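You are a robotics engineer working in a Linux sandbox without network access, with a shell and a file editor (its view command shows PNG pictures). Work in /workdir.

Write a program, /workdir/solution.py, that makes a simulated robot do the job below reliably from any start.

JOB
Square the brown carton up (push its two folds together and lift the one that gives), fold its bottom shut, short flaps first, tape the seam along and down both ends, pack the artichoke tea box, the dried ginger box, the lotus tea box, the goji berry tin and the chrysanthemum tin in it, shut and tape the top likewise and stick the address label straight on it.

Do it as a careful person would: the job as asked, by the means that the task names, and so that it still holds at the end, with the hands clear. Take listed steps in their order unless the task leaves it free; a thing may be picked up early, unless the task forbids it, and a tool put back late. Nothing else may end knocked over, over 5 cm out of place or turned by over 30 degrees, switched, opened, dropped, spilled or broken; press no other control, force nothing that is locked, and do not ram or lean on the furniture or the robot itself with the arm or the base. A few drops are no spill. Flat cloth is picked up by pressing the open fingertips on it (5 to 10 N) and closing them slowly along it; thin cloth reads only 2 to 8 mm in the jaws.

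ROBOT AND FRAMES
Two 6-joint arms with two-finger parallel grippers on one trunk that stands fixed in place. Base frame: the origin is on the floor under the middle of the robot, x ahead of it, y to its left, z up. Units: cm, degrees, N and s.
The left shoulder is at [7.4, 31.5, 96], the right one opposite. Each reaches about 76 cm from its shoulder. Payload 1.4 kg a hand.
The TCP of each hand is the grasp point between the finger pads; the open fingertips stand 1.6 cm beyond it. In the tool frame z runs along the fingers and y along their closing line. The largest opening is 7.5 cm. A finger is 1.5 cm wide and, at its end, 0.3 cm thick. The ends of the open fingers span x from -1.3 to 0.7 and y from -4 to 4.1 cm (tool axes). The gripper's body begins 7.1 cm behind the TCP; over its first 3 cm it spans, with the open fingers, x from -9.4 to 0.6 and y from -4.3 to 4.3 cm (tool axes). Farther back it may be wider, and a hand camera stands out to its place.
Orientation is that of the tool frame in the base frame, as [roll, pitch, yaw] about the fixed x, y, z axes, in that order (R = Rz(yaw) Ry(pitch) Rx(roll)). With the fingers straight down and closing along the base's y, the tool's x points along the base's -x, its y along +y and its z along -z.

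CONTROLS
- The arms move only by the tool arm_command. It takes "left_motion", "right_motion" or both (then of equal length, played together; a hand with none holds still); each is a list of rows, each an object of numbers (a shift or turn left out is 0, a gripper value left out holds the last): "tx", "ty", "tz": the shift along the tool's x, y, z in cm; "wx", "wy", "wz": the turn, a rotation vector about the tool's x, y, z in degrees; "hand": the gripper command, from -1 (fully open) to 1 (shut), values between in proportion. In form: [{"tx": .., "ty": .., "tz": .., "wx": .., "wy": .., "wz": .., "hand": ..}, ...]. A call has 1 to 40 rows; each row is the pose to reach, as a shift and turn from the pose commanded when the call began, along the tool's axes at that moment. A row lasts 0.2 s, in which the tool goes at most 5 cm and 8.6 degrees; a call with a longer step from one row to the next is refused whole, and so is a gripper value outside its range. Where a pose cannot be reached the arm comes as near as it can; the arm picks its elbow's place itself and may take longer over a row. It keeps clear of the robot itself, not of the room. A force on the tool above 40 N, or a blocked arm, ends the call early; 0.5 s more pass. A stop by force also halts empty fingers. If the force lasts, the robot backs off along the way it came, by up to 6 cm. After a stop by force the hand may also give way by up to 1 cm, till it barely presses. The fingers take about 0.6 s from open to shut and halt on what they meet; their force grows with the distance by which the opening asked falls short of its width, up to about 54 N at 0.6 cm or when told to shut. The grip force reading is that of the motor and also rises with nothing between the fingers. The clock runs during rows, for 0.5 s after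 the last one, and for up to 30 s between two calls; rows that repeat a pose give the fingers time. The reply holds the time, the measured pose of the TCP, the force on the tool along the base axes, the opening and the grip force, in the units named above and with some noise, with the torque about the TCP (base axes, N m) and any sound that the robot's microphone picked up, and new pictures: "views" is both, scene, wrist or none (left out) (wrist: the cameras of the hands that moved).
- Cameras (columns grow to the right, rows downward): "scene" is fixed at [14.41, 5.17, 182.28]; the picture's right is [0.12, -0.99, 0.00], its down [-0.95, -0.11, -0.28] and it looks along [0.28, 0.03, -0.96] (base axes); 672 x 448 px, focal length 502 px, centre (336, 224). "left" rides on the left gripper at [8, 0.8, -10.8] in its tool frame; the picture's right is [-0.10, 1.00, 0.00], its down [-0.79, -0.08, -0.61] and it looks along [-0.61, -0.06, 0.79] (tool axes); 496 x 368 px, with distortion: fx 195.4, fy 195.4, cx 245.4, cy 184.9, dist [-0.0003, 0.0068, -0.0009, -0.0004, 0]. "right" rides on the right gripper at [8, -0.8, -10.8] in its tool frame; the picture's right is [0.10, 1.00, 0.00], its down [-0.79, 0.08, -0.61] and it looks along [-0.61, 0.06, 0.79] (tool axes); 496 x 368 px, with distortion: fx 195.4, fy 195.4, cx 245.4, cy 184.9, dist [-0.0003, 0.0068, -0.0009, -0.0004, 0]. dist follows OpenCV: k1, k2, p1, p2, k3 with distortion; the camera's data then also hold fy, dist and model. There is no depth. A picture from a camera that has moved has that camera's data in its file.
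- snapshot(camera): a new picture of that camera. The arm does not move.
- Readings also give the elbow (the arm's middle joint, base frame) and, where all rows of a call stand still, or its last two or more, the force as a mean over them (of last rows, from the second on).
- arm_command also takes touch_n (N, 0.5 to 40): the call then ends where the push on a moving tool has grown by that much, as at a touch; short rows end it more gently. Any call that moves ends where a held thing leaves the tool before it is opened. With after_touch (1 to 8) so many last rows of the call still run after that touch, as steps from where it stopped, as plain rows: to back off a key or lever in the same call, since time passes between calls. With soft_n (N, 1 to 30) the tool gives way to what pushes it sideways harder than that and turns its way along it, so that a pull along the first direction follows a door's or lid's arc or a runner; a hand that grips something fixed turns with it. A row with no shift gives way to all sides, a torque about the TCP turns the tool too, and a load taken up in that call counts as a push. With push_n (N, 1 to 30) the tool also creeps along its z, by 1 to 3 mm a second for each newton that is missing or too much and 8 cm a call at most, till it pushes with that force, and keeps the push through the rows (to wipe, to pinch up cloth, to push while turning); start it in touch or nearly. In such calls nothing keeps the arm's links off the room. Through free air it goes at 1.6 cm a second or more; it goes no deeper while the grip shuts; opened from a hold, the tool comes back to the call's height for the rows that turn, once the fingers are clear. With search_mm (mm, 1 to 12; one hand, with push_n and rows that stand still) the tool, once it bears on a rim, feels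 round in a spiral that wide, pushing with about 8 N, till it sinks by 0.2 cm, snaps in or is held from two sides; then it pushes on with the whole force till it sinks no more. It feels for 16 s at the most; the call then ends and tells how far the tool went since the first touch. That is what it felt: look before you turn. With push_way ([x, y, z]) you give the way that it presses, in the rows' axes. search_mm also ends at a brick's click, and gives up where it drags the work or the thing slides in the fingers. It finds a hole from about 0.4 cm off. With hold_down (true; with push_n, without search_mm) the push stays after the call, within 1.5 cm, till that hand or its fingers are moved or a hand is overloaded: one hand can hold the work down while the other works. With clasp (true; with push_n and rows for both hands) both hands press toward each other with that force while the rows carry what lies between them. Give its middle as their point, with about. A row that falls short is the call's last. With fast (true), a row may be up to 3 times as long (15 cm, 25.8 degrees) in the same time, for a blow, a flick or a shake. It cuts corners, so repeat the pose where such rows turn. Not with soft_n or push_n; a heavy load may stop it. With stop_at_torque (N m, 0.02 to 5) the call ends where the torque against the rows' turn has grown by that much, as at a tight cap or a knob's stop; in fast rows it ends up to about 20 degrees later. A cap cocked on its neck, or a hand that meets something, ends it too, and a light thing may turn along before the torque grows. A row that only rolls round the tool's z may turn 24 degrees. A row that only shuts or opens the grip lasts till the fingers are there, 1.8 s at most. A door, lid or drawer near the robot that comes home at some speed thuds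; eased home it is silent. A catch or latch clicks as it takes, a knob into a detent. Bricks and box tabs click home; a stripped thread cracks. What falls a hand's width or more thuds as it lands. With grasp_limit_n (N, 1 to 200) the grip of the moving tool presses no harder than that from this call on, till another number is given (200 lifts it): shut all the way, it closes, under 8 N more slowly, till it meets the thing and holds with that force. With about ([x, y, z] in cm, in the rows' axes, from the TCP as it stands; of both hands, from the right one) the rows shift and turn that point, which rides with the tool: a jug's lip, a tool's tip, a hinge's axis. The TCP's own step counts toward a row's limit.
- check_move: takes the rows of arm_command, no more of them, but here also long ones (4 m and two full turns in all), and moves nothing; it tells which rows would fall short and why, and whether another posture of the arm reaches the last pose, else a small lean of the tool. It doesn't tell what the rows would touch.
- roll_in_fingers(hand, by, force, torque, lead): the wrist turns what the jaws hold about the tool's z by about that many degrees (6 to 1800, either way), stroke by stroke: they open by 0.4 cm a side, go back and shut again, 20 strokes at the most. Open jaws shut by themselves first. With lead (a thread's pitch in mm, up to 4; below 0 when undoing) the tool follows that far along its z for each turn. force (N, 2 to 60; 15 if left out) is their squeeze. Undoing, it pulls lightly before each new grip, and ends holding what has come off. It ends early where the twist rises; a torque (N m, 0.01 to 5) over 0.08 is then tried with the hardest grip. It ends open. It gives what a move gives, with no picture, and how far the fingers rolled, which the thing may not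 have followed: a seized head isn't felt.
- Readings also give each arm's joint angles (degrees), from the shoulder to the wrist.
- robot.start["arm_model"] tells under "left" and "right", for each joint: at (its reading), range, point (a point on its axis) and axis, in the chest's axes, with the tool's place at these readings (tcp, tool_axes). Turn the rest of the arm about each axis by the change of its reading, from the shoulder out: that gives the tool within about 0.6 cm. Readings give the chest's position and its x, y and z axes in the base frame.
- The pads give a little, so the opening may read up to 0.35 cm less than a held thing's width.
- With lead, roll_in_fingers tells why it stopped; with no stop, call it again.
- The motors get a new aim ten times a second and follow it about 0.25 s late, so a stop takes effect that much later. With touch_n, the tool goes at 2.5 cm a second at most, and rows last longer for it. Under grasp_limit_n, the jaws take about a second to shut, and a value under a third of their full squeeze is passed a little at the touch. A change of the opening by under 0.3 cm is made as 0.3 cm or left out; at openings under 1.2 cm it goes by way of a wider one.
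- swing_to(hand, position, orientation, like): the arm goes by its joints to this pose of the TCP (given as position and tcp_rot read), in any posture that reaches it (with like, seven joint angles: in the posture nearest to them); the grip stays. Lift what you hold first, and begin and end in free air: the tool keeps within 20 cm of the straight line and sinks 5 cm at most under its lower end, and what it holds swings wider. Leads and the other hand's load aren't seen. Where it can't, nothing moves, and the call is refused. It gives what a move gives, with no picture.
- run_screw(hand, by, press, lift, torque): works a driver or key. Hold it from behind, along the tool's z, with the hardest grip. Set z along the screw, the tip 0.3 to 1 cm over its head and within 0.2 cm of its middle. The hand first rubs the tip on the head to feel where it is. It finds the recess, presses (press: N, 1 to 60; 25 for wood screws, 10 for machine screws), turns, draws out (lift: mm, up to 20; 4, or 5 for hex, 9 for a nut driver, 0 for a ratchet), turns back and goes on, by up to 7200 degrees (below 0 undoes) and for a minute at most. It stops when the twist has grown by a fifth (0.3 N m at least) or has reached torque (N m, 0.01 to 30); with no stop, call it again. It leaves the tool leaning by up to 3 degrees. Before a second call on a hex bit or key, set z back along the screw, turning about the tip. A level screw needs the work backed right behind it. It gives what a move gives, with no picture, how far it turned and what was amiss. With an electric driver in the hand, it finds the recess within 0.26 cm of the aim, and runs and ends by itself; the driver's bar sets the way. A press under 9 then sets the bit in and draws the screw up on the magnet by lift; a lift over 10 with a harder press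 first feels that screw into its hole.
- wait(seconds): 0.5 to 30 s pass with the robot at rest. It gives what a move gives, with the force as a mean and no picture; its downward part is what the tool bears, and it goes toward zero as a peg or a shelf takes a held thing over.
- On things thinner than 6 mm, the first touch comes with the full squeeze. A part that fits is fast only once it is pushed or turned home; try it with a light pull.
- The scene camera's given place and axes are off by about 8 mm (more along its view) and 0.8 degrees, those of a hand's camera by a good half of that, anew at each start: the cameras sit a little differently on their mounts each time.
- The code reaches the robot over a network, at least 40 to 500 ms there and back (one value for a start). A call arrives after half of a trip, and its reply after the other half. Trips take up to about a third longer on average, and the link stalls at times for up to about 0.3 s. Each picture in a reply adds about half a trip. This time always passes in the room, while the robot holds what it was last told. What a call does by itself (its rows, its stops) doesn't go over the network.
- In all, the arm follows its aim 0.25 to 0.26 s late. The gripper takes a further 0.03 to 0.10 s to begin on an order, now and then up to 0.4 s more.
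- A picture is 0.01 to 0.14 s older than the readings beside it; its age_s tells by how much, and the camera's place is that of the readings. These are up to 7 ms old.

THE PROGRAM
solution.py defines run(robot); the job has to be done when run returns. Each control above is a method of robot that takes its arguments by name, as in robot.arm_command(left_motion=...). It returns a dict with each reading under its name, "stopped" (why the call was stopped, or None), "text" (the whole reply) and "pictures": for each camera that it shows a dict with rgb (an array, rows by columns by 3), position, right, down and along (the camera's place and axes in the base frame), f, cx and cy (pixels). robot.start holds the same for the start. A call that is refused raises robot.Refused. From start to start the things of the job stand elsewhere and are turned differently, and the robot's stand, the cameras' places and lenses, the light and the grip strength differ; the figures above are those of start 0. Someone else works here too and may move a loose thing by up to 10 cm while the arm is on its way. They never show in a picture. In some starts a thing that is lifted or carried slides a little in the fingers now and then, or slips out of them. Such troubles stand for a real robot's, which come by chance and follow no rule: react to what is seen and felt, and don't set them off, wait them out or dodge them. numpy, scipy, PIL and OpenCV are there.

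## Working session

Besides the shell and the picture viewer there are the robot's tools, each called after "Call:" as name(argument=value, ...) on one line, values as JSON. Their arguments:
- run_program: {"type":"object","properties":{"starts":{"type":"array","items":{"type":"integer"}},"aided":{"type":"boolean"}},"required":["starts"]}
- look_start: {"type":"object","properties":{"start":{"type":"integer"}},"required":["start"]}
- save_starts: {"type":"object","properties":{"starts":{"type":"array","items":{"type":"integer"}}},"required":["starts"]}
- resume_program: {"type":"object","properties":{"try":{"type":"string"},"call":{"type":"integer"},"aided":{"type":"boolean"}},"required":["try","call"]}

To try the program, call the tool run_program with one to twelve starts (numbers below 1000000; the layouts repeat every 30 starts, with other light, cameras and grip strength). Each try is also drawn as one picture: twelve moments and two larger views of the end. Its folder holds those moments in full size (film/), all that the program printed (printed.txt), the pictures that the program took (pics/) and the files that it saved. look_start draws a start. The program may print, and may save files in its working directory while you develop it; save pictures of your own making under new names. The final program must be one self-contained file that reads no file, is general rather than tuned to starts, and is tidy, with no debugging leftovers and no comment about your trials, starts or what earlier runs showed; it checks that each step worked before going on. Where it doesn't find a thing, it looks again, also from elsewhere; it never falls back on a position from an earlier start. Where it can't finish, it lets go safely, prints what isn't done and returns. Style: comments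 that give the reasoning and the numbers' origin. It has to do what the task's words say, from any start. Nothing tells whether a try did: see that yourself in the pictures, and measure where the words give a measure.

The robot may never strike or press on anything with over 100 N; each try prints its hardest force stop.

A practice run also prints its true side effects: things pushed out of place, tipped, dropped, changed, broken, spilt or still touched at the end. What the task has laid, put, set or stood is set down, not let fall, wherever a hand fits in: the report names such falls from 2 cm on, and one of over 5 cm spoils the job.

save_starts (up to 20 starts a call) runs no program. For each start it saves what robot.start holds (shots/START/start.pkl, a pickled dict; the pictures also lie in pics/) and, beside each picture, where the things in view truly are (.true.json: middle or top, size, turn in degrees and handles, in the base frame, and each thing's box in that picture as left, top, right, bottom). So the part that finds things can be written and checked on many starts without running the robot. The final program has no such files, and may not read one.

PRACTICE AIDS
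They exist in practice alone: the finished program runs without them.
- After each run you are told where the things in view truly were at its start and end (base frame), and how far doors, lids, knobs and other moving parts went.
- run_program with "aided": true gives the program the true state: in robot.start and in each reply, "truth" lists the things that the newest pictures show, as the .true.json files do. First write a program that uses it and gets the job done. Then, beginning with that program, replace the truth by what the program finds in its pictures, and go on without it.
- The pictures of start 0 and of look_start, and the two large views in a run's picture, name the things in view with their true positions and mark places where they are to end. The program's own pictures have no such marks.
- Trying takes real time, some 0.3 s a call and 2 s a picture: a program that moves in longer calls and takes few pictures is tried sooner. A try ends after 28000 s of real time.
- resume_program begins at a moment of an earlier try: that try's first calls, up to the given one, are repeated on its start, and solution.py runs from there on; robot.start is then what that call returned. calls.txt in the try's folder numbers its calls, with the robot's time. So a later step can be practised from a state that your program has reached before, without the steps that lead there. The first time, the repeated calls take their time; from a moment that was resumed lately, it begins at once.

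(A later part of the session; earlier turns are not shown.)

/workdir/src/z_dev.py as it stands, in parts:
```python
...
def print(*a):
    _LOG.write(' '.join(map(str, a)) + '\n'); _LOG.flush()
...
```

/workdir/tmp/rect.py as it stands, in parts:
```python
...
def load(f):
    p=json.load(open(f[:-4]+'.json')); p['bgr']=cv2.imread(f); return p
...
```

```bash
cd /workdir && cat tmp/kin.py tmp/s7.py tmp/s8.py tmp/s9.py tmp/fake.py tmp/res.py tmp/crop.py tmp/mo.py
```

```text
import pickle,numpy as np,itertools,json,glob,sys
exec(open('/workdir/src/a_geom.py').read()); exec(open('/workdir/src/b_arm.py').read())
np.set_printoptions(suppress=True,precision=1,linewidth=170)
_s=pickle.load(open('/workdir/shots/29/start.pkl','rb')); CH={h:Chain(_s,h) for h in SIDES}
def loadpic(f):
    p=json.load(open(f[:-4]+'.json')); p['bgr']=cv2.imread(f); return p
def proj(p,P):
    P=np.asarray(P,float)-p['position']; d=P@np.array(p['along'])
    return np.stack([P@np.array(p['right'])/d*p['f']+p['cx'],P@np.array(p['down'])/d*p['f']+p['cy']],-1),d
def spot(px,py,yaw,z=74): return Pose([px,py,z],turn(yaw*Z))
def room(dx=0,dy=0,gun=True,goods=True):
    o=dict(feeder=([58,-32.5,77.75],[15,15,7.5]),label=([52,-32,81.5],[8,10,.6]),table=([60,0,72],[60,100,4]),cooler=([80,68,80],[45,34,90]),toy=([80,33,80],[18,20,14]))
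    if goods: o.update(goods=([57.8,26.7,76.4],[19.8,17.4,4.8]))
    if gun: o.update(roll=([40.4,25.3,76.9],[10.4,10.4,5.8]),nose=([35.3,17,76.9],[4.4,6.8,5.8]),handle=([37.5,38,76.9],[2.4,13,3]))
    o={k:Block(Pose(vec(*c)+[dx,dy,0]),e) for k,(c,e) in o.items()}
    R=turn(17*Y); o['board']=Block(Pose(vec(68+dx,-6.7+dy,74)+R@vec(1,0,16),R),(2,43,32)); o['plate']=Block(Pose([4.5,0,87]),(24,84,5)); o['mast']=Block(Pose([0,0,120]),(8,8,70))
    return o
HAND=Pose([-18.5,3.1,-1],frame([sin(10),0,-cos(10)],-Y))
GUN=np.vstack([beads((0,0,-1.6),(0,0,1.6),1.25,2),beads((-3,1,-1.2),(-3,1,1.2),1.7,2),beads((-17,3.1,0),(-28.5,3.1,0),1.6,5),[[-10.4+2.4*cos(a),6+2.4*sin(a),0,3] for a in range(0,360,60)]])
def held(HAND): return np.c_[HAND.inv()@GUN[:,:3],GUN[:,3]]
def gun_pose(S,P,lean,HAND=HAND):
    uu=-Z*cos(lean)-Y*sin(lean); return S@Pose(P,np.column_stack([uu,np.cross(-X,uu),-X]))@HAND
def ev(h,poses,obst,w=0,extra=None,skip=0):
    Q=CH[h].solve(poses); hb=hand_balls(w); hb=hb[hb[:,2]<1.6-skip]
    if extra is not None: hb=np.vstack([hb,extra])
    B=CH[h].body(Q,hb); m=CH[h].margin(Q); j=np.unravel_index(np.minimum(Q-CH[h].low,CH[h].high-Q).argmin(),Q.shape)
    g=min([(round(o.gap(B[:,4:]).min(),1),k) for k,o in obst.items()]+[(99,'')])
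    if g[1]: g=(g[0],g[1]+'%d'%np.argmin([obst[g[1]].gap(B[:,i:i+1]).min() if i>3 else 99 for i in range(B.shape[1])]))
    return m.min(),'j%d@%d'%(j[1]+1,j[0]),g,B,Q
WORK={(0,0):(42,0),(-10,0):(40,0),(-10,10):(40,8),(-5,-5):(40.5,-4),(5,0):(46.5,0),(0,10):(42,8)}
def flap(S,out,a,length):
    """out: unit vector outward; a: angle inward"""
    half=7.67 if abs(out[0]) else 11.17; H=out*half-(0 if abs(out[0]) else .35)*Z; e=-out*sin(a)+Z*cos(a)
    return Block(S@Pose(H+3.75*e,frame(e,np.cross(Z,out))),(.35,length,7.5))
def tube(S,h=17.6): return Block(S@Pose(-h/2*Z),(15.7,22.7,h))
def layouts(psi):
    for (dx,dy),(cx,cy) in WORK.items():
        for rim in (91.6,84.4): yield (dx,dy,rim),spot(cx,cy,psi,rim),room(dx,dy,True,rim>90)
def worst(rs): return min(r[0] for r in rs),min(rs,key=lambda r:r[0])[1],min(r[2] for r in rs)
from kin import *
psi=-48
def sp(S,sg,a,R,r=None,off=0):
    out=sg*Y; r=r or max(4.6,5.8-.65*a*a/8100); e=-out*sin(a)+Z*cos(a); n=out*cos(a)+Z*sin(a)
    return S@tip_at(11.17*out-.35*Z+r*e+(.5+off)*n,R)
A=(0,30,60,90,110,128)
for h,sg in (('left',1),('right',-1)):
    res=[]
    for yaw in (-30,0,30,60,90) if sg<0 else (-30,-15,0,15,30):
      for p in (10,18,26,34,42):
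        for r0,r1 in ((25,11),(15,11),(15,5),(5,5),(5,15),(0,0),(35,15)):
            rs=[];own=99
            for k,S,o in layouts(psi):
                R=lambda a: turn(-sg*(r0+(r1-r0)*a/128)*X)@tool(yaw,p)
                P=[sp(S,sg,0,R(0),off=3)]+[sp(S,sg,a,R(a)) for a in A]
                r=ev(h,P,dict(o,near=flap(S,-X,0,22),far=flap(S,X,0,22)),0,skip=2); rs.append(r)
                own=min(own,min(flap(S,sg*Y,a,14.3).gap(r[3][i+1:i+2]).min() for i,a in enumerate(A)))
            w=worst(rs); res.append((min(w[0]/10,w[2][0]+.3,own+.6),yaw,p,r0,r1,round(w[0]),w[1],w[2],round(own,1)))
    for r in sorted(res,reverse=True)[:5]: print(h,r[1:])
print('holder')
for yaw in (0,):
  for p in (10,15,20,25,30):
    rs=[ev('left',[S@tip_at(vec(-1.5,0,z),tool(yaw,p)) for z in(9,3,-2)],dict(o,near=flap(S,-X,0,22),far=flap(S,X,40,22)),7.5) for k,S,o in layouts(psi)]; print(p,worst(rs))
print('roll')
for sg in (1,-1):
  for p in (45,55,65,75,85):
    rs=[];gap=99
    for k,S,o in layouts(psi):
        H=Pose(sg*7.67*X); P=[S@H@Pose(R=turn(-sg*a*Y))@tip_at(vec(0,y,5.8),tool(90,p)) for a,y in ((0,-15),(0,-8.7),(25,-8.7),(50,-8.7),(78,-8.7),(78,-13))]
        r=ev('right',P,dict(o,tube=tube(S,10)),0.4); rs.append(r)
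        gap=min(gap,gap_between(r[3][:4],ev('left',[S@tip_at(vec(-1.5,0,-2),tool(0,20))],{},7.5)[3]).min())
    print(sg,p,worst(rs),round(gap,1))
from kin import *
for psi in (-48,-30,-10):
  L=list(layouts(psi)); out=[]
  hold={}
  for h in SIDES:
    c=[]
    for yaw in (0,180):
      for p in (-30,-20,-10,0,10,20,25,30):
        for roll in (-10,0,10):
          for sg in (1,-1):
            rs=[ev(h,[S@tip_at(vec(-1.5*sg,0,z),turn(roll*X)@tool(yaw,p)) for z in(7,3,-2)],dict(o,a=flap(S,-sg*X,0,22),b=flap(S,sg*X,35,22)),7.5) for k,S,o in L]; w=worst(rs)
            c.append((min(w[0]/10,w[2][0]+1),sg,yaw,p,roll,round(w[0]),w[1],w[2][0],w[2][1]))
    for sg in (1,-1):
        b=max(k for k in c if k[1]==sg); hold[h,sg]=b; print(psi,'hold',h,*b[1:])
  for h in SIDES:
    for sg in (1,-1):
      for top in (55,78):
        c=[]
        for end in (1,-1):
          for p in (15,25,35,45,55,65,75):
            for spin in (0,180):
              rs=[];gap=99; o_='left' if h=='right' else 'right'; hb=hold[o_,sg]
              for k,S,o in L:
                P=[S@Pose(sg*7.67*X)@Pose(R=turn(-sg*a*Y))@tip_at(vec(0,end*9,5.8)-back*tool(-90*end,p)[:,2],tool(-90*end,p,0,spin)) for a,back in ((0,4),(0,0),(top/3,0),(2*top/3,0),(top,0),(top,3))]
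                r=ev(h,P,dict(o,tube=tube(S,10)),0.4); rs.append(r)
                if k[:2]==(0,0): gap=min(gap,gap_between(r[3][:4],ev(o_,[S@tip_at(vec(-1.5*sg,0,-2),turn(hb[4]*X)@tool(*hb[2:4]))],{},7.5)[3]).min())
              w=worst(rs); c.append((min(w[0]/10,w[2][0]+1,gap/2),end,p,spin,round(w[0]),w[1],w[2][0],w[2][1],round(gap,1)))
        print(psi,'roll',h,'far' if sg>0 else 'near',top,*max(c)[1:])
from kin import *
psi=-48; L=[l for l in layouts(psi) if l[0][2]>90]
def stages(S,psi1,s1):
    c0=S@vec(-1.15,0,-5.1); D=turn(psi1*Z)@X; c1=c0+[*s1,3.5]; c2=c1+8.7*D-7*Z
    F=lambda p,y,t: Pose(p,turn(y*Z)@turn(t*Y))
    return [F(c0,psi,0),F(c0,psi,0),F((c0+c1)/2,(psi+psi1)/2,27),F(c1,psi1,55),F((c1+c2)/2,psi1,60),F(c2,psi1,62),F(c2,psi1,62)]
for psi1,s1 in ((-30,(-1,-3)),(-15,(-2,-4))):
  for h,sg in (('left',1),('right',-1)):
    c=[];c2=[]
    for g in range(-15,91,15):
      for b in (30,40,50,60,70):
        for cam in (1,-1,0):
            if cam==0 and b<55 or cam and b>60: continue
            fr=vec(-cos(g),0,sin(g)); R=frame(-sg*Y*cos(b)-fr*sin(b),np.cross(fr,Y)*cam if cam else Y); rs=[]
            for k,S,o in L:
                P=[B@tip_at(sg*(11.35+(.6*sin(b) if cam else 0)+out)*Y+(0 if cam else R@Y*4.05*sg),R) for B,out in zip(stages(S,psi1,s1),(2.5,0,0,0,0,0,2.5))]
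                rs.append(ev(h,P,o,6.5 if cam else 7.5))
            w=worst(rs); (c if cam else c2).append((min(w[0]/8,w[2][0]),g,b,cam,round(w[0]),w[1],w[2][0],w[2][1]))
    for r in sorted(c,reverse=True)[:3]+sorted(c2,reverse=True)[:2]: print(psi,psi1,h,*r[1:])
"""offline stand-in: python tmp/fake.py START [draw tags]: kinematics + clearance only"""
import sys,pickle,json,os,importlib.util,numpy as np,cv2
os.makedirs('/workdir/tmp/fk',exist_ok=True); os.chdir('/workdir/tmp/fk')
sp=importlib.util.spec_from_file_location('sol','/workdir/solution.py'); S=importlib.util.module_from_spec(sp); sp.loader.exec_module(S)
from scipy.spatial.transform import Rotation
S.STIFFNESS=S.STIFFNESS*1e4
OBST=dict(feeder=([60.3,-31.5,77.75],[6,6,3.75]),label=([57.7,-31.5,81.5],[5.7,3.8,.05]),goods=([57.8,26.7,76.4],[9.9,8.7,2.4]),roll=([40.4,25.3,76.9],[5.2,5.2,2.9]),nose=([35.3,17,76.9],[2.2,3.4,2.9]),handle=([37.5,38,76.9],[1.2,6.5,1.5]))
def box(a,b): return np.array([[x,y,z] for x in(a[0],b[0]) for y in(a[1],b[1]) for z in(a[2],b[2])],float)
def parts(w):
    h=w/2; P=[]
    for s in(1,-1): P.append(np.array([[x,s*(h+t),1.6] for x in(-1.0,.6) for t in(0,.3)]+[[x,s*(h+t),-6.6] for x in(-7,.8) for t in(0,1.8)]))
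    P+=[box((-9.4,-4.3,-10.1),(.6,4.3,-7.1)),box((-7.5,-3,-19.5),(-1.4,3,-10))]
    P.append(box((-2.1,-2.1,-2.4),(2.1,2.1,0))@np.array([[0,1,0],[-.79,0,-.61],[-.61,0,.79]])+[8,0,-10.8]); P.append(box((0,-1,-13.5),(8,1,-12)))
    return P
def dense(P):
    return np.vstack([P]+[(P[:,None]*t+P[None]*(1-t)).reshape(-1,3) for t in(.25,.5)])
class Refused(Exception): pass
class Fake:
    Refused=Refused
    def __init__(s,n):
        s.start=pickle.load(open('/workdir/shots/%d/start.pkl'%n,'rb')); s.start['truth']=sum([json.load(open('/workdir/shots/%d/pics/000_scene.true.json'%k))['things'] for k in(29,27)],[])
        s.K={h:S.Chain(s.start,h) for h in S.SIDES}; s.q={h:np.array(s.start[h+'_joint angles'])[S.JOINTS] for h in S.SIDES}; s.w={h:7.5 for h in S.SIDES}; s.t=0; s.n=0; s.ims=[]; s.extra=[]; s.nogun=False; s.tags=sys.argv[2:]
    def body(s,h):
        T,P,A=s.K[h].links(s.q[h]); W=T@np.array([-4.45,0,-16.6])
        return [T@p for p in parts(s.w[h])],[(P[1],P[2],4.5),(P[2],P[3],4.5),(P[3],W,4.5)]
    def balls(s,h):
        G,C=s.body(h); g=np.unique(np.vstack([dense(p) for p in G]).round(1),axis=0)
        return np.vstack([np.c_[g,np.zeros(len(g))]]+[[np.r_[a+(b-a)*t,r] for t in np.linspace(0,1,7)] for a,b,r in C])
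    def check(s,W):
        B={h:s.balls(h) for h in S.SIDES}
        for h,b in B.items():
            on=b[:,0]>29; W[h+' table']=min(W.get(h+' table',99),(b[on,2]-b[on,3]-74).min()+2.6 if on.any() else 99)
            b2=b[np.linalg.norm(b[:,:2]-s.K[h].points[0][:2],axis=1)>12]
            W[h+' plate']=min(W.get(h+' plate',99),(np.linalg.norm(np.maximum(abs(b2[:,:3]-[4.5,0,87])-[12,42,2.5],0),axis=1)-b2[:,3]).min())
            m=(b[:,1]<16)&(b[:,1]>-30)&(b[:,2]<108); W[h+' board']=min(W.get(h+' board',99),(68+(b[m,2]-74)*.3-b[m,0]-b[m,3]).min() if m.any() else 99)
            for nm,(c,e) in OBST.items():
                if nm in('roll','nose','handle') and s.nogun: continue
                d=abs(b[:,:3]-c)-e; W[h+' '+nm]=min(W.get(h+' '+nm,99),(np.linalg.norm(np.maximum(d,0),axis=1)+np.minimum(d.max(1),0)-b[:,3]).min()+1.3)
            W[h+' joint']=min(W.get(h+' joint',99),s.K[h].margin(s.q[h])-1)
        a,b=B['left'],B['right']; from scipy.spatial.distance import cdist
        W['arms']=min(W.get('arms',99),(cdist(a[:,:3],b[:,:3])-a[:,3:]-b[:,3]).min()-1)
    def reply(s,text='',stopped=None):
        r=dict(s.start,text=text,stopped=stopped,clock=s.t)
        for h in S.SIDES:
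            T=s.K[h].pose(s.q[h]); r[h+'_position']=T.p.tolist(); r[h+'_tcp_rot']=Rotation.from_matrix(T.R).as_euler('xyz',degrees=True).tolist(); r[h+'_joint angles']=np.insert(s.q[h],2,0).tolist(); r[h+'_width']=s.w[h]
        return r
    def snapshot(s,camera): s.n+=1; return s.reply()
    def wait(s,seconds): s.n+=1; s.t+=seconds; return s.reply()
    def arm_command(s,left_motion=None,right_motion=None,touch_n=None,**kw):
        s.n+=1; M={h:m for h,m in(('left',left_motion),('right',right_motion)) if m}; T0={h:s.K[h].pose(s.q[h]) for h in M}; last=dict(T0); W={}; text=''; stop=None
        for i in range(len(next(iter(M.values())))):
            for h in M:
                r=M[h][i]; T=T0[h]@S.Pose([r['tx'],r['ty'],r['tz']],S.turn([r['wx'],r['wy'],r['wz']])); d,a=last[h].gap(T); last[h]=T
                if d>5 or a>8.6: raise Refused('long row %s %.1f %.1f'%(h,d,a))
                if touch_n and (T@S.TIP)[2]<74: T=T+[0,0,74-(T@S.TIP)[2]]; stop='touch'
                q,e=s.K[h].track(T,s.q[h])
                if abs(q-s.q[h]).max()>25: text+='%s jump %s\n'%(h,(q-s.q[h]).round())
                s.q[h]=q
                if e>.1 and 'out of reach' not in text: text+='%s hand out of reach row %d %.1f q%s\n'%(h,i,e,q.round())
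                if 'hand' in r: s.w[h]=max((1-r['hand'])*3.75,2.2 if len(M[h])==3 and r['tx']==r['tz']==0 else 0)
            s.t+=.2; s.check(W)
            if stop: break
        s.t+=.8; off=lambda k: 2.6 if 'table' in k else 1.3 if k.split()[-1] in OBST else 0; bad=' '.join('%s=%.1f'%(k,v-off(k)) for k,v in W.items() if v<2)
        return s.reply(text+('CLEAR '+bad if bad else ''),stop)
    def mark(s,tag):
        if tag not in s.tags: return
        im=np.full((440,1300,3),255,np.uint8); k=4.4
        views=[lambda P:np.c_[250-P[:,1]*k,400-P[:,0]*k],lambda P:np.c_[740-P[:,1]*k,400-(P[:,2]-60)*k],lambda P:np.c_[960+P[:,0]*k,400-(P[:,2]-60)*k]]
        for v in views:
            def hull(P,c): cv2.polylines(im,[cv2.convexHull(np.int32(v(np.array(P,float))))],True,c,1,cv2.LINE_AA)
            for B in (box((30,-45,72),(75,48,74)),box((-7,-42,85),(16.5,42,89)),box((54,-37.5,74),(66,-25.5,81.5)),box((48,16,74),(68,37,78.8))): hull(B,(170,170,170))
            for P in s.extra: hull(P,(0,130,200))
            for h,c in(('left',(200,0,0)),('right',(0,0,200))):
                G,C=s.body(h)
                for P in G: hull(P,c)
                for a,b,r in C: hull([e+r*np.array(d)/np.linalg.norm(d) for e in(a,b) for d in np.ndindex(3,3,3) for d in[np.array(d)-1] if d.any()],c)
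        cv2.putText(im,'%d %s'%(s.n,tag),(5,15),0,.5,(0,0,0)); s.ims.append(im)
if __name__=='__main__':
    for n in sys.argv[1].split(','):
        f=Fake(int(n)); S._LOG.seek(0); S._LOG.truncate()
        try: S.run(f)
        finally:
            L=open('log.txt').read().split('\n'); print('==',n,'t=%.0f'%f.t,'calls',f.n); o=[];
            import re; last=set()
            for i,a in enumerate(L):
                if a.startswith('   >>') and ('CLEAR' in a or 'reach' in a or 'jump' in a):
                    k=set(re.findall(r'[a-z ]+=|reach|jump',a.replace('CLEAR','.').replace('touch','')))
                    if k-last: print(a[3:150],'<'+next((b for b in L[i:] if b[:1].isdigit()),'')[:14]+'>')
                    last=k
            if f.ims: cv2.imwrite('/workdir/tmp/a.png',np.vstack(f.ims[:6]))
import sys,json,pickle,re,os,numpy as np
run,call=sys.argv[1],int(sys.argv[2])
D=[json.loads(l) for l in open('/workdir/runs/%s/dat.jsonl'%run)]; d=[d for d in D if d['n']<=call][-1]; ld=[d for d in D if d['n']<=call and 'load' in d]
n=int(re.search(r'start(\d+)',run).group(1)); n=n if os.path.exists('/workdir/shots/%d'%n) else n%30
s=pickle.load(open('/workdir/shots/%d/start.pkl'%n,'rb'))
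print('RESUME =',repr(json.loads(json.dumps(dict(n=call,cmd=d['cmd'],load=ld[-1]['load'] if ld else {},start={k:s[k] for k in('arm_model','chest position')}),default=lambda a:a.tolist()))))
print('aims from call',d['n'],file=sys.stderr)
import cv2,numpy as np,sys,glob,os
# crop.py run cols scale x0 y0 w h [filter]
run,cols,sc=sys.argv[1],int(sys.argv[2]),float(sys.argv[3]); x0,y0,w,h=map(int,sys.argv[4:8]); flt=sys.argv[8] if len(sys.argv)>8 else 'scene'
fs=sorted(glob.glob('/workdir/runs/%s/pics/*%s*.png'%(run,flt))); sl=sys.argv[9] if len(sys.argv)>9 else ':'; fs=eval('fs[%s]'%sl) if ':' in sl else [fs[i] for i in eval('[%s]'%sl)]
ims=[]
for f in fs:
    im=cv2.imread(f); im=im if 'scene' in f else im[::-1,::-1]
    im=cv2.resize(im[y0:y0+h,x0:x0+w],None,fx=sc,fy=sc,interpolation=cv2.INTER_CUBIC if sc>1 else cv2.INTER_AREA); cv2.putText(im,os.path.basename(f)[:5],(2,11),0,.4,(0,255,255)); ims.append(im)
ims+=[ims[0]*0]*(-len(ims)%cols)
cv2.imwrite('/workdir/tmp/a.png',np.vstack([np.hstack(ims[i:i+cols]) for i in range(0,len(ims),cols)]))
import cv2, numpy as np, sys, os
# usage: mo.py out cols scale files...
out,cols,sc=sys.argv[1],int(sys.argv[2]),float(sys.argv[3])
ims=[]
for f in sys.argv[4:]:
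    im=cv2.imread(f); 
    ims.append((im,os.path.basename(f)[:-4]))
h=int(max(i.shape[0] for i,_ in ims)*sc); w=int(max(i.shape[1] for i,_ in ims)*sc)
rows=(len(ims)+cols-1)//cols
M=np.zeros((rows*h,cols*w,3),np.uint8)
for k,(im,n) in enumerate(ims):
    im=cv2.resize(im,None,fx=sc,fy=sc,interpolation=cv2.INTER_AREA if sc<1 else cv2.INTER_CUBIC)[:h,:w]
    cv2.putText(im,n,(3,13),0,0.45,(0,255,255),1,cv2.LINE_AA)
    M[k//cols*h:k//cols*h+im.shape[0],k%cols*w:k%cols*w+im.shape[1]]=im
cv2.imwrite(out,M)
```

View /workdir/start0/pics/000_scene.png

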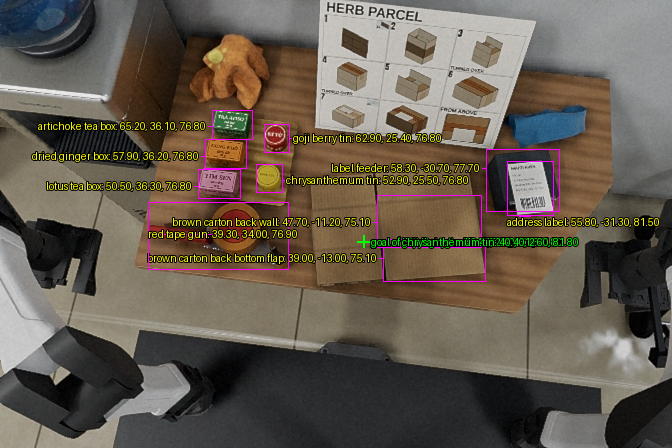

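```bash
cd /workdir && cat runs/*/log.txt runs/*/printed.txt 2>/dev/null | grep '>>' | sed 's/[0-9.]\+/N/g' | sort | uniq -c | sort -rn | head -30; ls runs/024_start179; head -5 runs/024_start179/calls.txt; tail -3 runs/024_start179/calls.txt; python3 - <<'E'
import json
t=json.load(open('/workdir/shots/29/pics/000_scene.true.json'))
print(t.keys())
for k in t['things']: print(k)
E
```

```text
     33    >> N 
     18    >> N stopped in row N (left hand): the force on the tool changed by as much as was as
     17    >> N stopped in row N (right hand): the force on the tool changed by as much as was a
     14    >> N  the left forearm leant on something, up to N N
     10    >> N  right hand out of reach, approached as far as the arm can: row N (row N: joint N at its end (N is at the shoulder); short by N cm and N degrees)
      6    >> N  heard: rip
      4    >> ['stops so far: N, the hardest at N N']
      3    >> N  heard: snap
      2    >> ["left hand out of reach, approached as far as the arm can: row N (row N: the arm would meet the robot's body; short by N cm and N degrees)"]
      2    >> N stopped in row N (right hand): the arm was blocked (hand on something outside); 
      2    >> N stopped in row N (left hand): the arm was blocked; the commanded pose is now th
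      2    >> N  heard: rip, rip
      1    >> ['right hand out of reach, approached as far as the arm can: row N (row N: joint N at its end (N is at the shoulder); short by N cm and N degrees)']
      1    >> ['left hand out of reach, approached as far as the arm can: row N (row N: joint N at its end (N is at the shoulder); short by N cm and N degrees)']
      1    >> ["stopped in row N (right hand): the force on the tool changed by as much as was asked; the commanded pose now lies on the row's line, as far along as the tool got"]
      1    >> ["stopped in row N (left hand): the force on the tool changed by as much as was asked; the commanded pose now lies on the row's line, as far along as the tool got"]
      1    >> N stopped in row N (left hand): the force on the tool changed by as much as was a
      1    >> N stopped in row N (left hand): the arm was blocked (hand on something outside); t
      1    >> N  the right forearm leant on something, up to N N
      1    >> N  right hand out of reach, approached as far as the arm can: row N (row N: the arm would meet the other arm; short by N cm and N degrees) the left forearm leant on something, up to N N
      1    >> N  right hand out of reach, approached as far as the arm can: row N (row N: the arm can't take that pose from this posture; short by N cm and N degre
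      1    >> N  left hand out of reach, approached as far as the arm can: row N (row N: the arm would meet the other arm; short by N cm and N degrees) heard: rip
      1    >> N  left hand out of reach, approached as far as the arm can: row N (row N: the arm would meet the other arm; short by N cm and N degrees)
      1    >> N  left hand out of reach, approached as far as the arm can: row N (row N: the arm can't take that pose from this posture; short by N cm and N degree
      1    >> N  left hand out of reach, approached as far as the arm can: row N (row N: joint N at its end (N is at the shoulder); short by N cm and N degrees) right hand out of reach, approached as far as the arm can: row N (row N: joint N at its end (N is at the shoulder); short by N cm and N degrees)
      1    >> N  heard: rip, rip, rip
calls.txt
dat.jsonl
film
film.png
log.txt
pics
printed.txt
solution.py
1 3.3 s arm_command
2 3.5 s snapshot
3 7.3 s arm_command
4 10.4 s arm_command
5 12.3 s arm_command
172 268.4 s snapshot
173 272.2 s arm_command
174 272.4 s snapshot
dict_keys(['time_s', 'things'])
{'name': 'brown carton', 'centre': [46.8, 1.0, 74.2], 'size': [22.0, 10.1, 0.4], 'yaw': -90.0, 'tilt': 0, 'foot_top_z': [74.0, 74.3]}
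{'name': 'artichoke tea box', 'centre': [65.0, 31.5, 76.8], 'size': [7.8, 4.6, 4.0], 'yaw': -90.0, 'tilt': 0, 'foot_top_z': [74.8, 78.8], 'box': [271, 60, 313, 99]}
{'name': 'brown carton inside', 'top': [42.3, 1.0, 81.8], 'size': [20.8, 13.8], 'yaw': -90.0}
{'name': 'dried ginger box', 'centre': [57.6, 31.5, 76.8], 'size': [7.8, 4.6, 4.0], 'yaw': -90.0, 'tilt': 0, 'foot_top_z': [74.8, 78.8], 'box': [256, 89, 299, 128]}
{'name': 'lotus tea box', 'centre': [50.2, 31.5, 76.8], 'size': [7.8, 4.6, 4.0], 'yaw': -90.0, 'tilt': 0, 'foot_top_z': [74.8, 78.8], 'box': [241, 119, 285, 157]}
{'name': 'goji berry tin', 'centre': [62.8, 20.7, 76.8], 'size': [5.3, 5.3, 4.0], 'yaw': -90.0, 'tilt': 0, 'foot_top_z': [74.8, 78.8], 'box': [321, 92, 345, 122]}
{'name': 'chrysanthemum tin', 'centre': [52.8, 20.7, 76.8], 'size': [5.3, 5.3, 4.0], 'yaw': -90.0, 'tilt': 0, 'foot_top_z': [74.8, 78.8], 'box': [301, 132, 327, 162]}
{'name': 'address label', 'centre': [57.7, -31.5, 81.5], 'size': [7.6, 11.4, 0.0], 'yaw': -90.0, 'tilt': 0, 'foot_top_z': [81.4, 81.6], 'box': [534, 186, 588, 252]}
{'name': 'brown carton right bottom flap', 'centre': [38.3, -17.5, 74.4], 'handles': [[35.3, -15.1, 74.4]], 'moves': 'turns', 'axis': [0.0, 1.0, -0.03], 'pivot': [42.1, -17.5, 74.4], 'now': -0.0, 'shut_open': [90.0, 0.0]}
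{'name': 'brown carton back bottom flap', 'centre': [37.9, -14.0, 75.1], 'handles': [[34.9, -17.6, 75.1]], 'moves': 'turns', 'axis': [0.0, -1.0, 0.0], 'pivot': [41.7, -14.0, 75.1], 'now': 0.0, 'shut_open': [90.0, 0.0], 'box': [383, 240, 492, 314]}
{'name': 'label feeder', 'centre': [60.3, -31.5, 77.7], 'size': [12.0, 11.8, 7.5], 'yaw': -90.0, 'tilt': 0, 'foot_top_z': [74.0, 81.5], 'box': [517, 170, 602, 245]}
{'name': 'red tape gun', 'centre': [39.3, 29.0, 76.9], 'size': [30.7, 12.5, 5.8], 'yaw': -90.0, 'tilt': 0, 'foot_top_z': [74.0, 79.8], 'handles': [[37.6, 38.4, 76.9]], 'box': [180, 161, 310, 243]}
{'name': 'brown carton back wall', 'centre': [46.8, -14.0, 75.1], 'moves': 'turns', 'axis': [-1.0, 0.0, 0.0], 'pivot': [46.8, -25.0, 74.9], 'now': 178.0, 'shut_open': [90.0, 0.0], 'box': [395, 196, 511, 281]}
{'name': 'water cooler cool paddle', 'centre': [64.3, 59.5, 80.1], 'handles': [[64.1, 59.5, 78.7]], 'moves': 'turns', 'axis': [0.0, -1.0, 0.0], 'pivot': [64.6, 59.5, 83.6], 'now': -0.0, 'shut_open': [0.0, 22.0]}
{'name': 'water cooler cold paddle', 'centre': [64.3, 70.5, 80.1], 'handles': [[64.1, 70.5, 78.7]], 'moves': 'turns', 'axis': [0.0, -1.0, 0.0], 'pivot': [64.6, 70.5, 83.6], 'now': -0.0, 'shut_open': [0.0, 22.0]}
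{'name': 'brown carton back top flap', 'centre': [55.7, -14.0, 75.1], 'handles': [[58.7, -14.0, 75.1]], 'moves': 'turns', 'axis': [0.0, 1.0, 0.0], 'pivot': [51.9, -14.0, 75.1], 'now': 0.0, 'shut_open': [90.0, 0.0], 'box': [415, 165, 521, 236]}
```

```bash
cd /workdir && ls runs | tr '\n' ' '; cat runs/016_start89/log.txt | cut -c1-230 | head -60
```

```text
003_start0 004_start29 005_start12 005_start26 005_start27 005_start29 006_start12 006_start26 006_start27 006_start29 007_start12 007_start26 007_start27 007_start29 009_start119 009_start149 009_start179 009_start209 009_start239 009_start269 009_start29 009_start299 009_start329 009_start359 009_start59 009_start89 010_start119 010_start149 010_start179 010_start29 010_start59 010_start89 011_start119 011_start179 011_start29 011_start89 012_start119 012_start29 012_start89 013_start119 013_start29 013_start89 014_start119 014_start29 014_start89 015_start89 016_start89 017_start89 018_start89 019_start89 020_start179 020_start29 020_start329 021_start179 022_start179 023_start179 024_start179    body (41.0 -8.7 81.9) yaw -8 C (41.0 -8.7 74.2) y-98 t0 bw=88 lw=92 ltf=1 rw=92 
36 pinch |r (32.4 -7.2 92.5) e0.8 F[0 0 0] w0.27 C (40.0 -8.0 75.1) y-98 t7 bbf=-18 bw=86 lw=94 ltf=1 rw=94
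37 up0.3 |r (32.4 -3.2 98.1) e1.1 F[0 -2 -2] w0.27 C (34.3 -3.4 78.9) y-106 t24 bbf=-19 bw=86 lw=94 ltf=1 rw=94
38 up0.7 |r (33.1 -1.0 101.6) e1.0 F[-2 -4 -1] w0.26 C (27.3 1.6 83.5) y-111 t50 bbf=-12 bw=86 lw=94 ltf=1 rw=94
39 up1.0 |r (33.0 -1.3 101.6) e0.5 F[-4 -2 -3] w0.26 C (21.5 5.5 87.5) y-116 t76 bbf=-8 bw=90 lw=90 ltf=1 rw=90
40 hang |r (38.1 -4.0 104.4) e0.3 F[-1 0 -2] w0.26 
   body (33.2 -0.5 92.3) yaw -27 C (26.6 2.9 90.4) y-117 t76 bbf=-8 bw=90 lw=90 ltf=1 rw=90 
42 phi64 |r (39.8 -5.5 100.5) e0.9 F[1 0 1] w0.26 C (28.1 1.4 86.8) y-117 t77 bbf=-8 bw=90 lw=90 ltf=1 rw=90
43 phi77 |r (43.6 -7.5 98.5) e1.2 F[-6 -2 -4] w0.26 C (30.7 0.0 87.0) y-117 t86 bw=90 lw=90 ltf=1 rw=90
44 phi90 |r (47.3 -9.1 96.9) e1.4 F[-6 -1 3] w0.26 C (34.3 -1.0 86.7) y-117 t90 bbf=4 bw=90 lw=90 btf=4 ltf=1 rw=90
46 free |r (48.1 -9.5 101.8) e0.2 F[-6 -2 -4] w2.46 
   body (41.0 -4.4 86.6) yaw -27 C (34.2 -0.9 86.6) y-117 t90 bbf=-3 bw=90 lw=90 btf=1 ltf=1 rw=90 
51 short20 |l (45.8 5.2 96.1) e1.0 F[1 3 1] |r (36.4 -13.6 96.3) e0.6 F[-2 -5 1] C (34.2 -1.0 86.6) y-116 t90 bbf=-3 lbf=8 bw=90 lw=90 btf=1 ltf=1 rbf=14 rw=90
52 short60 |l (46.1 4.7 94.6) e3.5 F[3 5 3] |r (37.2 -11.9 94.3) e1.7 F[0 -4 3] C (34.2 -1.0 86.6) y-116 t90 bbf=-3 lbf=15 bw=90 lw=90 btf=1 ltf=1 rbf=44 rw=90
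53 short100 |l (46.1 3.7 92.1) e4.0 F[2 4 3] |r (37.5 -11.1 90.8) e1.8 F[2 -1 5] C (33.6 -2.0 86.6) y-117 t90 bbf=-3 lbf=15 bw=92 lw=88 btf=1 ltf=1 rbf=98 rw=88
54 short135 |l (46.2 3.1 91.0) e4.0 F[-2 3 10] |r (38.5 -11.1 89.2) e1.7 F[1 0 9] C (33.4 -3.0 86.6) y-116 t90 bbf=-4 lbf=14 bw=92 lw=88 btf=1 ltf=1 rbf=110 rw=88
   body (40.3 -6.4 86.6) yaw -26 C (33.4 -3.0 86.6) y-116 t90 bbf=-4 lbf=14 bw=92 lw=88 btf=4 ltf=1 rbf=110 
57 off |l (44.2 1.9 99.7) e0.1 F[-6 4 -2] |r (37.8 -10.6 99.2) e0.4 F[-1 0 -1] 
   body (38.3 -9.3 86.6) yaw -23 C (31.2 -6.3 86.6) y-113 t90 bbf=-4 lbf=4 bw=91 lw=89 btf=4 ltf=1 rbf=65 ftf=-1 
61 long20 |l (31.1 -5.6 94.9) e2.4 F[-6 3 1] |r (44.8 -12.4 96.6) e0.9 F[5 -3 3] C (31.2 -5.6 86.6) y-119 t90 bbf=2 lbf=4 bw=90 lw=90 fbf=3 ltf=1 rbf=65
62 long60 |l (31.4 -5.3 91.8) e4.8 F[-8 6 4] |r (45.7 -12.5 96.0) e4.3 F[0 -6 5] C (31.4 -5.7 86.6) y-119 t90 bbf=2 lbf=4 bw=89 lw=91 btf=2 fbf=2 ltf=1 rbf=65 ftf=-1
63 long90 |l (32.4 -5.9 91.6) e3.6 F[-10 12 12] |r (47.6 -12.9 95.7) e7.3 F[4 -9 13] C (32.4 -6.3 86.5) y-119 t90 bbf=2 lbf=4 bw=89 lw=91 btf=11 fbf=2 ltf=1 rbf=65 ftf=-10
   body (39.1 -10.0 86.5) yaw -29 C (32.4 -6.3 86.5) y-119 t90 bbf=2 lbf=4 bw=89 lw=91 btf=11 fbf=2 ltf=1 rbf=65 ftf=-10 
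65 off |l (31.0 -5.9 98.1) e1.2 F[0 2 -1] |r (45.6 -12.6 99.0) e0.7 F[-2 1 -3] 
   body (38.8 -10.0 87.1) yaw -28 C (32.0 -6.4 86.6) y-118 t86 lbf=4 bw=91 lw=89 ltf=1 rbf=65 
   body (38.3 -10.7 86.6) yaw -34 C (31.9 -6.4 86.6) y-124 t90 bbf=-2 lbf=4 bw=93 fbf=1 ltf=1 rbf=65 
```

```bash
cd /workdir && cat runs/020_start179/log.txt | cut -c1-200 | tail -42; echo; cat runs/021_start179/log.txt | cut -c1-200 | head -40; echo; cat runs/022_start179/log.txt | cut -c1-200 | head -30
```

```text
19 shift |l (42.6 1.6 74.2) e0.8 F[-1 3 0] |r (38.9 -18.6 89.0) e0.6 F[2 -1 4] w1.12 dl (-0.0 -0.8 0.1) dr (0.0 0.6 -0.2) C (40.9 -8.9 74.3) y-99 t1 bw=82 ltf=2 lw=98
20 th100 |l (42.9 2.6 74.1) e0.2 F[-4 5 0] |r (39.1 -17.2 88.7) e0.7 F[0 -2 8] w1.12 C (41.0 -9.0 74.4) y-99 t1 bw=76 ltf=2 lw=104
23 th112 |r (39.4 -13.8 87.5) e0.7 F[-3 -1 4] w1.12 dr (-0.3 -0.3 -0.6) C (41.0 -9.0 74.2) y-99 t0 bw=63 ltf=1 lw=117
24 th125 |r (39.8 -11.1 85.9) e0.9 F[0 0 2] w1.12 dr (-0.4 -0.6 -0.6) C (41.0 -9.0 74.2) y-99 t0 bw=51 ltf=1 lw=129
25 th135 |r (40.4 -9.7 84.7) e1.0 F[-5 -4 5] w1.12 dr (-0.0 -1.1 -0.1) C (41.0 -8.7 74.2) y-99 t0 bw=45 ltf=1 lw=135
28 back |r (39.0 -19.0 89.1) e0.2 F[-2 0 0] w1.12 C (41.0 -8.7 74.2) y-99 t0 bw=85 ltf=1 rw=95
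29 free |r (38.1 -23.0 92.8) e0.4 F[0 0 -1] w1.08 C (41.0 -8.7 74.2) y-99 t0 bw=88 ltf=1 rw=92
   body (41.0 -8.7 81.9) yaw -9 C (41.0 -8.7 74.2) y-99 t0 bw=88 ltf=1 lw=92 rw=92 
35 pinch |r (32.5 -7.0 92.8) e1.1 F[0 0 0] w0.28 C (39.5 -7.7 75.4) y-102 t8 bbf=-17 bw=87 ltf=1 lw=93 rw=93
36 up0.3 |r (32.2 -2.8 98.2) e1.2 F[-1 -4 -2] w0.28 C (33.8 -2.6 79.2) y-108 t25 bbf=-18 bw=88 ltf=1 lw=92 rw=92
37 up0.7 |r (32.5 0.3 101.5) e1.0 F[-1 -4 -1] w0.28 C (25.7 4.1 84.3) y-113 t55 bbf=-8 bw=88 ltf=1 lw=92 rw=92
38 up1.0 |r (32.0 0.4 101.6) e0.5 F[-4 -5 -5] w0.24 C (20.7 7.4 87.6) y-117 t75 bbf=-9 bw=91 ltf=1 lw=89 rw=89
39 hang |r (37.1 -2.5 104.4) e0.4 F[-1 0 -2] w0.24 
   body (32.5 1.3 92.5) yaw -27 C (25.9 4.7 90.5) y-117 t75 bbf=-9 bw=91 ltf=1 lw=89 
41 phi64 |r (38.9 -3.8 100.6) e0.7 F[-2 0 -1] w0.24 C (27.3 3.3 87.1) y-118 t77 bbf=-8 bw=91 ltf=1 lw=89
42 phi77 |r (42.6 -5.9 98.5) e1.1 F[-2 -1 -1] w0.24 C (29.9 1.9 87.4) y-117 t86 bw=91 ltf=1 lw=89
43 phi90 |r (46.7 -7.3 96.8) e1.3 F[-7 -3 -1] w0.28 C (33.7 1.0 86.9) y-116 t90 bbf=4 bw=91 btf=2 ltf=1 lw=89
45 free |r (47.1 -7.8 101.8) e0.2 F[-4 -2 -3] w2.48 
   body (40.3 -2.1 86.6) yaw -25 C (33.3 1.1 86.6) y-115 t90 bbf=-3 bw=91 btf=1 ltf=1 lw=89 rw=89 
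51 short 12 l f4.0 a16 r5.7 F6 r f4.0 a14 r5.8 F6 C (33.4 1.1 86.6) y-114 t90 rbf=12 bbf=-3 bw=92 btf=1 ltf=1 lw=88 lbf=12 rw=88
52 short 35 l f3.6 a28 r5.3 F6 r f3.8 a31 r5.7 F7 C (33.4 1.1 86.6) y-114 t90 rbf=29 bbf=-3 bw=92 btf=1 ltf=1 lw=88 lbf=23 rw=88
53 short 60 l f4.2 a56 r5.1 F8 r f4.1 a58 r5.6 F6 C (33.4 1.1 86.6) y-114 t90 rbf=56 bbf=-3 bw=92 btf=1 ltf=1 lw=88 lbf=53 rw=88
54 short 85 l f4.6 a85 r4.9 F7 r f4.4 a82 r5.4 F3 C (33.3 1.2 86.6) y-114 t90 rbf=79 bbf=-3 bw=92 btf=1 ltf=1 lw=88 lbf=85 rw=88
55 short 110 l f4.6 a111 r4.6 F7 r f4.6 a109 r4.8 F5 C (33.3 1.2 86.6) y-114 t90 rbf=105 bbf=-3 bw=92 btf=1 ltf=1 lw=88 lbf=112 rw=88
56 short 135 l f4.6 a140 r4.2 F7 r f4.8 a143 r4.4 F3 C (33.3 1.2 86.6) y-114 t90 rbf=136 bbf=-3 bw=92 btf=1 ltf=1 lw=88 lbf=140 rw=88
57 short 150 l f4.2 a153 r4.2 F4 r f4.2 a153 r4.4 F3 C (33.3 1.2 86.6) y-114 t90 rbf=146 bbf=-3 bw=92 btf=1 ltf=1 lw=88 lbf=151 rw=88
58 short 165 l f4.0 a159 r4.2 F5 r f4.0 a163 r4.4 F6 C (33.3 1.1 86.6) y-114 t90 rbf=156 bbf=-3 bw=92 btf=1 ltf=1 lw=88 lbf=156 rw=88
   body (40.3 -2.0 86.6) yaw -24 C (33.3 1.1 86.6) y-114 t90 rbf=155 bbf=-3 bw=92 btf=1 ltf=1 lw=88 lbf=156 
   body (40.3 -2.1 86.6) yaw -24 C (33.3 1.0 86.6) y-114 t90 rbf=92 bbf=-3 bw=92 btf=1 ltf=1 lw=88 lbf=93 
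   body (40.3 -2.1 86.6) yaw -24 C (33.3 1.0 86.6) y-114 t90 rbf=92 bbf=-3 bw=92 btf=1 ltf=1 lw=88 lbf=93 
69 l>12 f4.0 a9 r6.0 r>12 f4.0 a13 r5.6 rbf=91.9 bbf=10.1 bw=88.6 lbf=92.9 fbf=13.1
70 l>21 f4.4 a15 r5.9 r>25 f3.8 a16 r5.6 rbf=91.9 bbf=12.7 bw=88.6 lbf=92.9 fbf=17.9
71 l>27 f5.2 a23 r5.8 r>28 f5.0 a21 r5.5 rbf=91.9 bbf=15.0 bw=88.2 lbf=92.9 fbf=25.4
72 l>35 f5.6 a33 r5.6 r>33 f6.0 a25 r5.5 rbf=91.9 bbf=17.0 bw=87.6 lbf=92.9 fbf=34.0
73 l>45 f6.0 a38 r5.2 r>37 f6.9 a30 r5.4 rbf=91.9 bbf=21.1 bw=87.6 lbf=92.9 fbf=39.0
74 l>50 f6.8 a46 r4.9 r>42 f7.9 a41 r5.5 rbf=91.9 bbf=32.5 bw=87.6 lbf=92.9 fbf=45.7
75 l>58 f7.3 a58 r4.9 r>53 f8.1 a58 r5.2 rbf=91.9 bbf=52.2 bw=87.6 lbf=92.9 fbf=56.3
76 l>70 f7.4 a72 r4.7 r>70 f7.4 a66 r4.1 rbf=91.9 bbf=58.5 bw=87.6 ftf=2.1 lbf=92.9 fbf=69.2
77 l>84 f7.1 a92 r4.2 r>78 f7.9 a72 r3.4 rbf=91.9 bbf=57.9 bw=87.6 btf=-3.8 ftf=4.9 lbf=92.9 fbf=86.7
78 l>90 f6.1 a94 r4.1 r>84 f8.7 a74 r3.0 rbf=91.9 bbf=57.9 bw=87.6 btf=-4.2 ftf=5.3 lbf=92.9 fbf=89.6
79 l>90 f5.5 a94 r4.1 r>86 f10.0 a79 r2.5 rbf=91.9 bbf=57.9 bw=87.6 btf=-4.2 ftf=5.3 lbf=92.9 fbf=89.5
   body (37.1 -1.2 86.6) yaw -35 C (30.8 3.2 86.6) y-125 t90 rbf=92 bbf=31 bw=88 ftf=1 ltf=1 lw=92 lbf=93 fbf=47 rw=92 

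   body (37.1 -1.2 86.6) yaw -35 C (30.8 3.2 86.6) y-125 t90 rw=92 rbf=92 lw=92 lbf=93 fbf=47 bbf=31 bw=88 
85 in |r (33.2 -8.5 96.7) e0.7 F[0 -1 2] rbf=91.8 lbf=92.9 fbf=47.7 bbf=31.0 bw=88.8
86 hold |r (33.1 -8.6 95.7) e0.8 F[0 0 5] w5.53 rbf=91.8 lbf=92.9 fbf=59.7 bbf=42.7 bw=88.7
87 hold |r (32.6 -8.5 93.7) e0.5 F[0 -2 8] w4.03 rbf=91.8 lbf=92.8 fbf=47.4 bbf=62.8 bw=87.6
88 hold |r (31.6 -8.9 91.4) e1.5 F[0 0 8] w3.01 rbf=91.8 lbf=92.8 fbf=47.3 bbf=90.4 bw=88.0
89 hold |r (31.9 -8.7 91.1) e0.9 F[-1 0 11] w3.01 rbf=91.8 lbf=92.8 fbf=47.2 bbf=90.4 bw=88.0
   body (35.9 -1.3 87.0) yaw -37 C (29.8 3.3 86.7) y-127 t88 rbf=92 lw=92 lbf=93 fbf=47 bbf=90 bw=88 ftf=2 
97 lift |l (37.4 33.4 88.2) e0.3 F[0 -2 -3] w2.20 (39.7 29.2 90.6) y-87 t1 z(87.4 93.8) (37.5 38.5 90.8)
100 over |l (39.6 -1.1 116.1) e2.4 F[4 0 0] w2.17 (1.5 2.4 5.9) rbf=91.8 lbf=92.8 fbf=62.0 bbf=90.4 bw=87.6 (34.0 4.0 86.6) y-138 t90 z(81.6 91.7) 
103 press |l (39.6 -1.1 114.9) e3.1 F[-1 1 5] w2.17 (2.1 2.3 4.7) rbf=91.8 lbf=93.1 fbf=69.3 bbf=90.5 bw=88.6 (34.2 4.2 86.6) y-138 t90 z(81.6 91.7) 
105 draw |l (43.8 3.9 114.6) e2.8 F[-1 -2 3] w2.20 (2.5 8.8 4.4) rbf=91.8 lbf=93.2 fbf=71.1 bbf=90.5 bw=88.7 (34.0 4.4 86.6) y-138 t90 z(81.6 91.7) 

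109 up |l (43.5 4.6 116.6) e0.9 F[-4 2 -7] w2.17 (0.5 9.4 6.4) rbf=91.8 lbf=93.2 fbf=55.2 bbf=90.5 bw=88.8 (34.2 4.3 86.6) y-138 t90 z(81.6 91.7) 

   body (39.3 -1.4 86.6) yaw -50 C (34.4 4.5 86.6) y-140 t90 rbf=92 rw=92 bbf=53 fbf=47 bw=88 lbf=93 
114 in |r (32.9 -6.8 96.0) e0.2 F[-2 0 2] rbf=91.8 bbf=53.4 fbf=47.4 bw=87.6 lbf=93.0
115 hold |r (32.0 -7.3 93.4) e1.5 F[0 0 6] w7.00 rbf=91.8 bbf=70.4 fbf=66.7 bw=88.8 lbf=92.9
116 hold |r (31.4 -7.8 91.5) e2.2 F[-2 -1 12] w6.02 rbf=91.8 bbf=89.7 fbf=90.4 bw=88.9 lbf=92.8
117 hold |r (32.1 -7.1 91.1) e1.0 F[-1 0 13] w5.00 rbf=91.8 bbf=89.9 fbf=90.4 bw=88.9 lbf=92.8
118 hold |r (32.2 -7.1 91.3) e0.8 F[0 1 12] w3.50 rbf=91.8 bbf=90.0 fbf=90.4 bw=88.9 lbf=92.8
   body (38.9 -1.5 87.0) yaw -48 C (33.8 4.2 86.9) y-138 t89 rbf=92 rw=91 bbf=90 fbf=90 bw=89 lbf=93 
121 over |l (42.3 -1.8 114.7) e1.0 F[0 1 -2] w2.17 (0.4 2.4 4.6) rbf=91.8 bbf=90.0 fbf=90.4 bw=88.9 lbf=92.8 (33.8 4.2 86.9) y-138 t89 z(81.3 92.6) 
   >> 123  heard: rip
124 press |l (42.2 -1.9 112.5) e0.7 F[-1 1 2] w2.17 (0.4 2.4 2.3) rbf=91.8 bbf=90.1 fbf=90.4 bw=88.9 lbf=92.8 (34.4 4.5 86.6) y-138 t90 z(81.6 91.7) 
   >> 125  heard: rip, rip
126 draw |l (47.6 2.8 112.3) e0.6 F[-3 0 2] w2.17 (0.4 9.4 2.2) rbf=92.7 bbf=90.2 fbf=90.5 bw=88.9 lbf=92.8 (34.4 4.5 86.6) y-138 t90 z(81.6 91.7) 

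130 up |l (47.6 2.8 116.3) e0.6 F[-3 1 -6] w2.17 (0.4 9.7 6.2) rbf=92.7 bbf=90.1 fbf=90.5 bw=88.9 lbf=92.8 (33.7 4.2 87.0) y-138 t89 z(81.3 92.6) 
```

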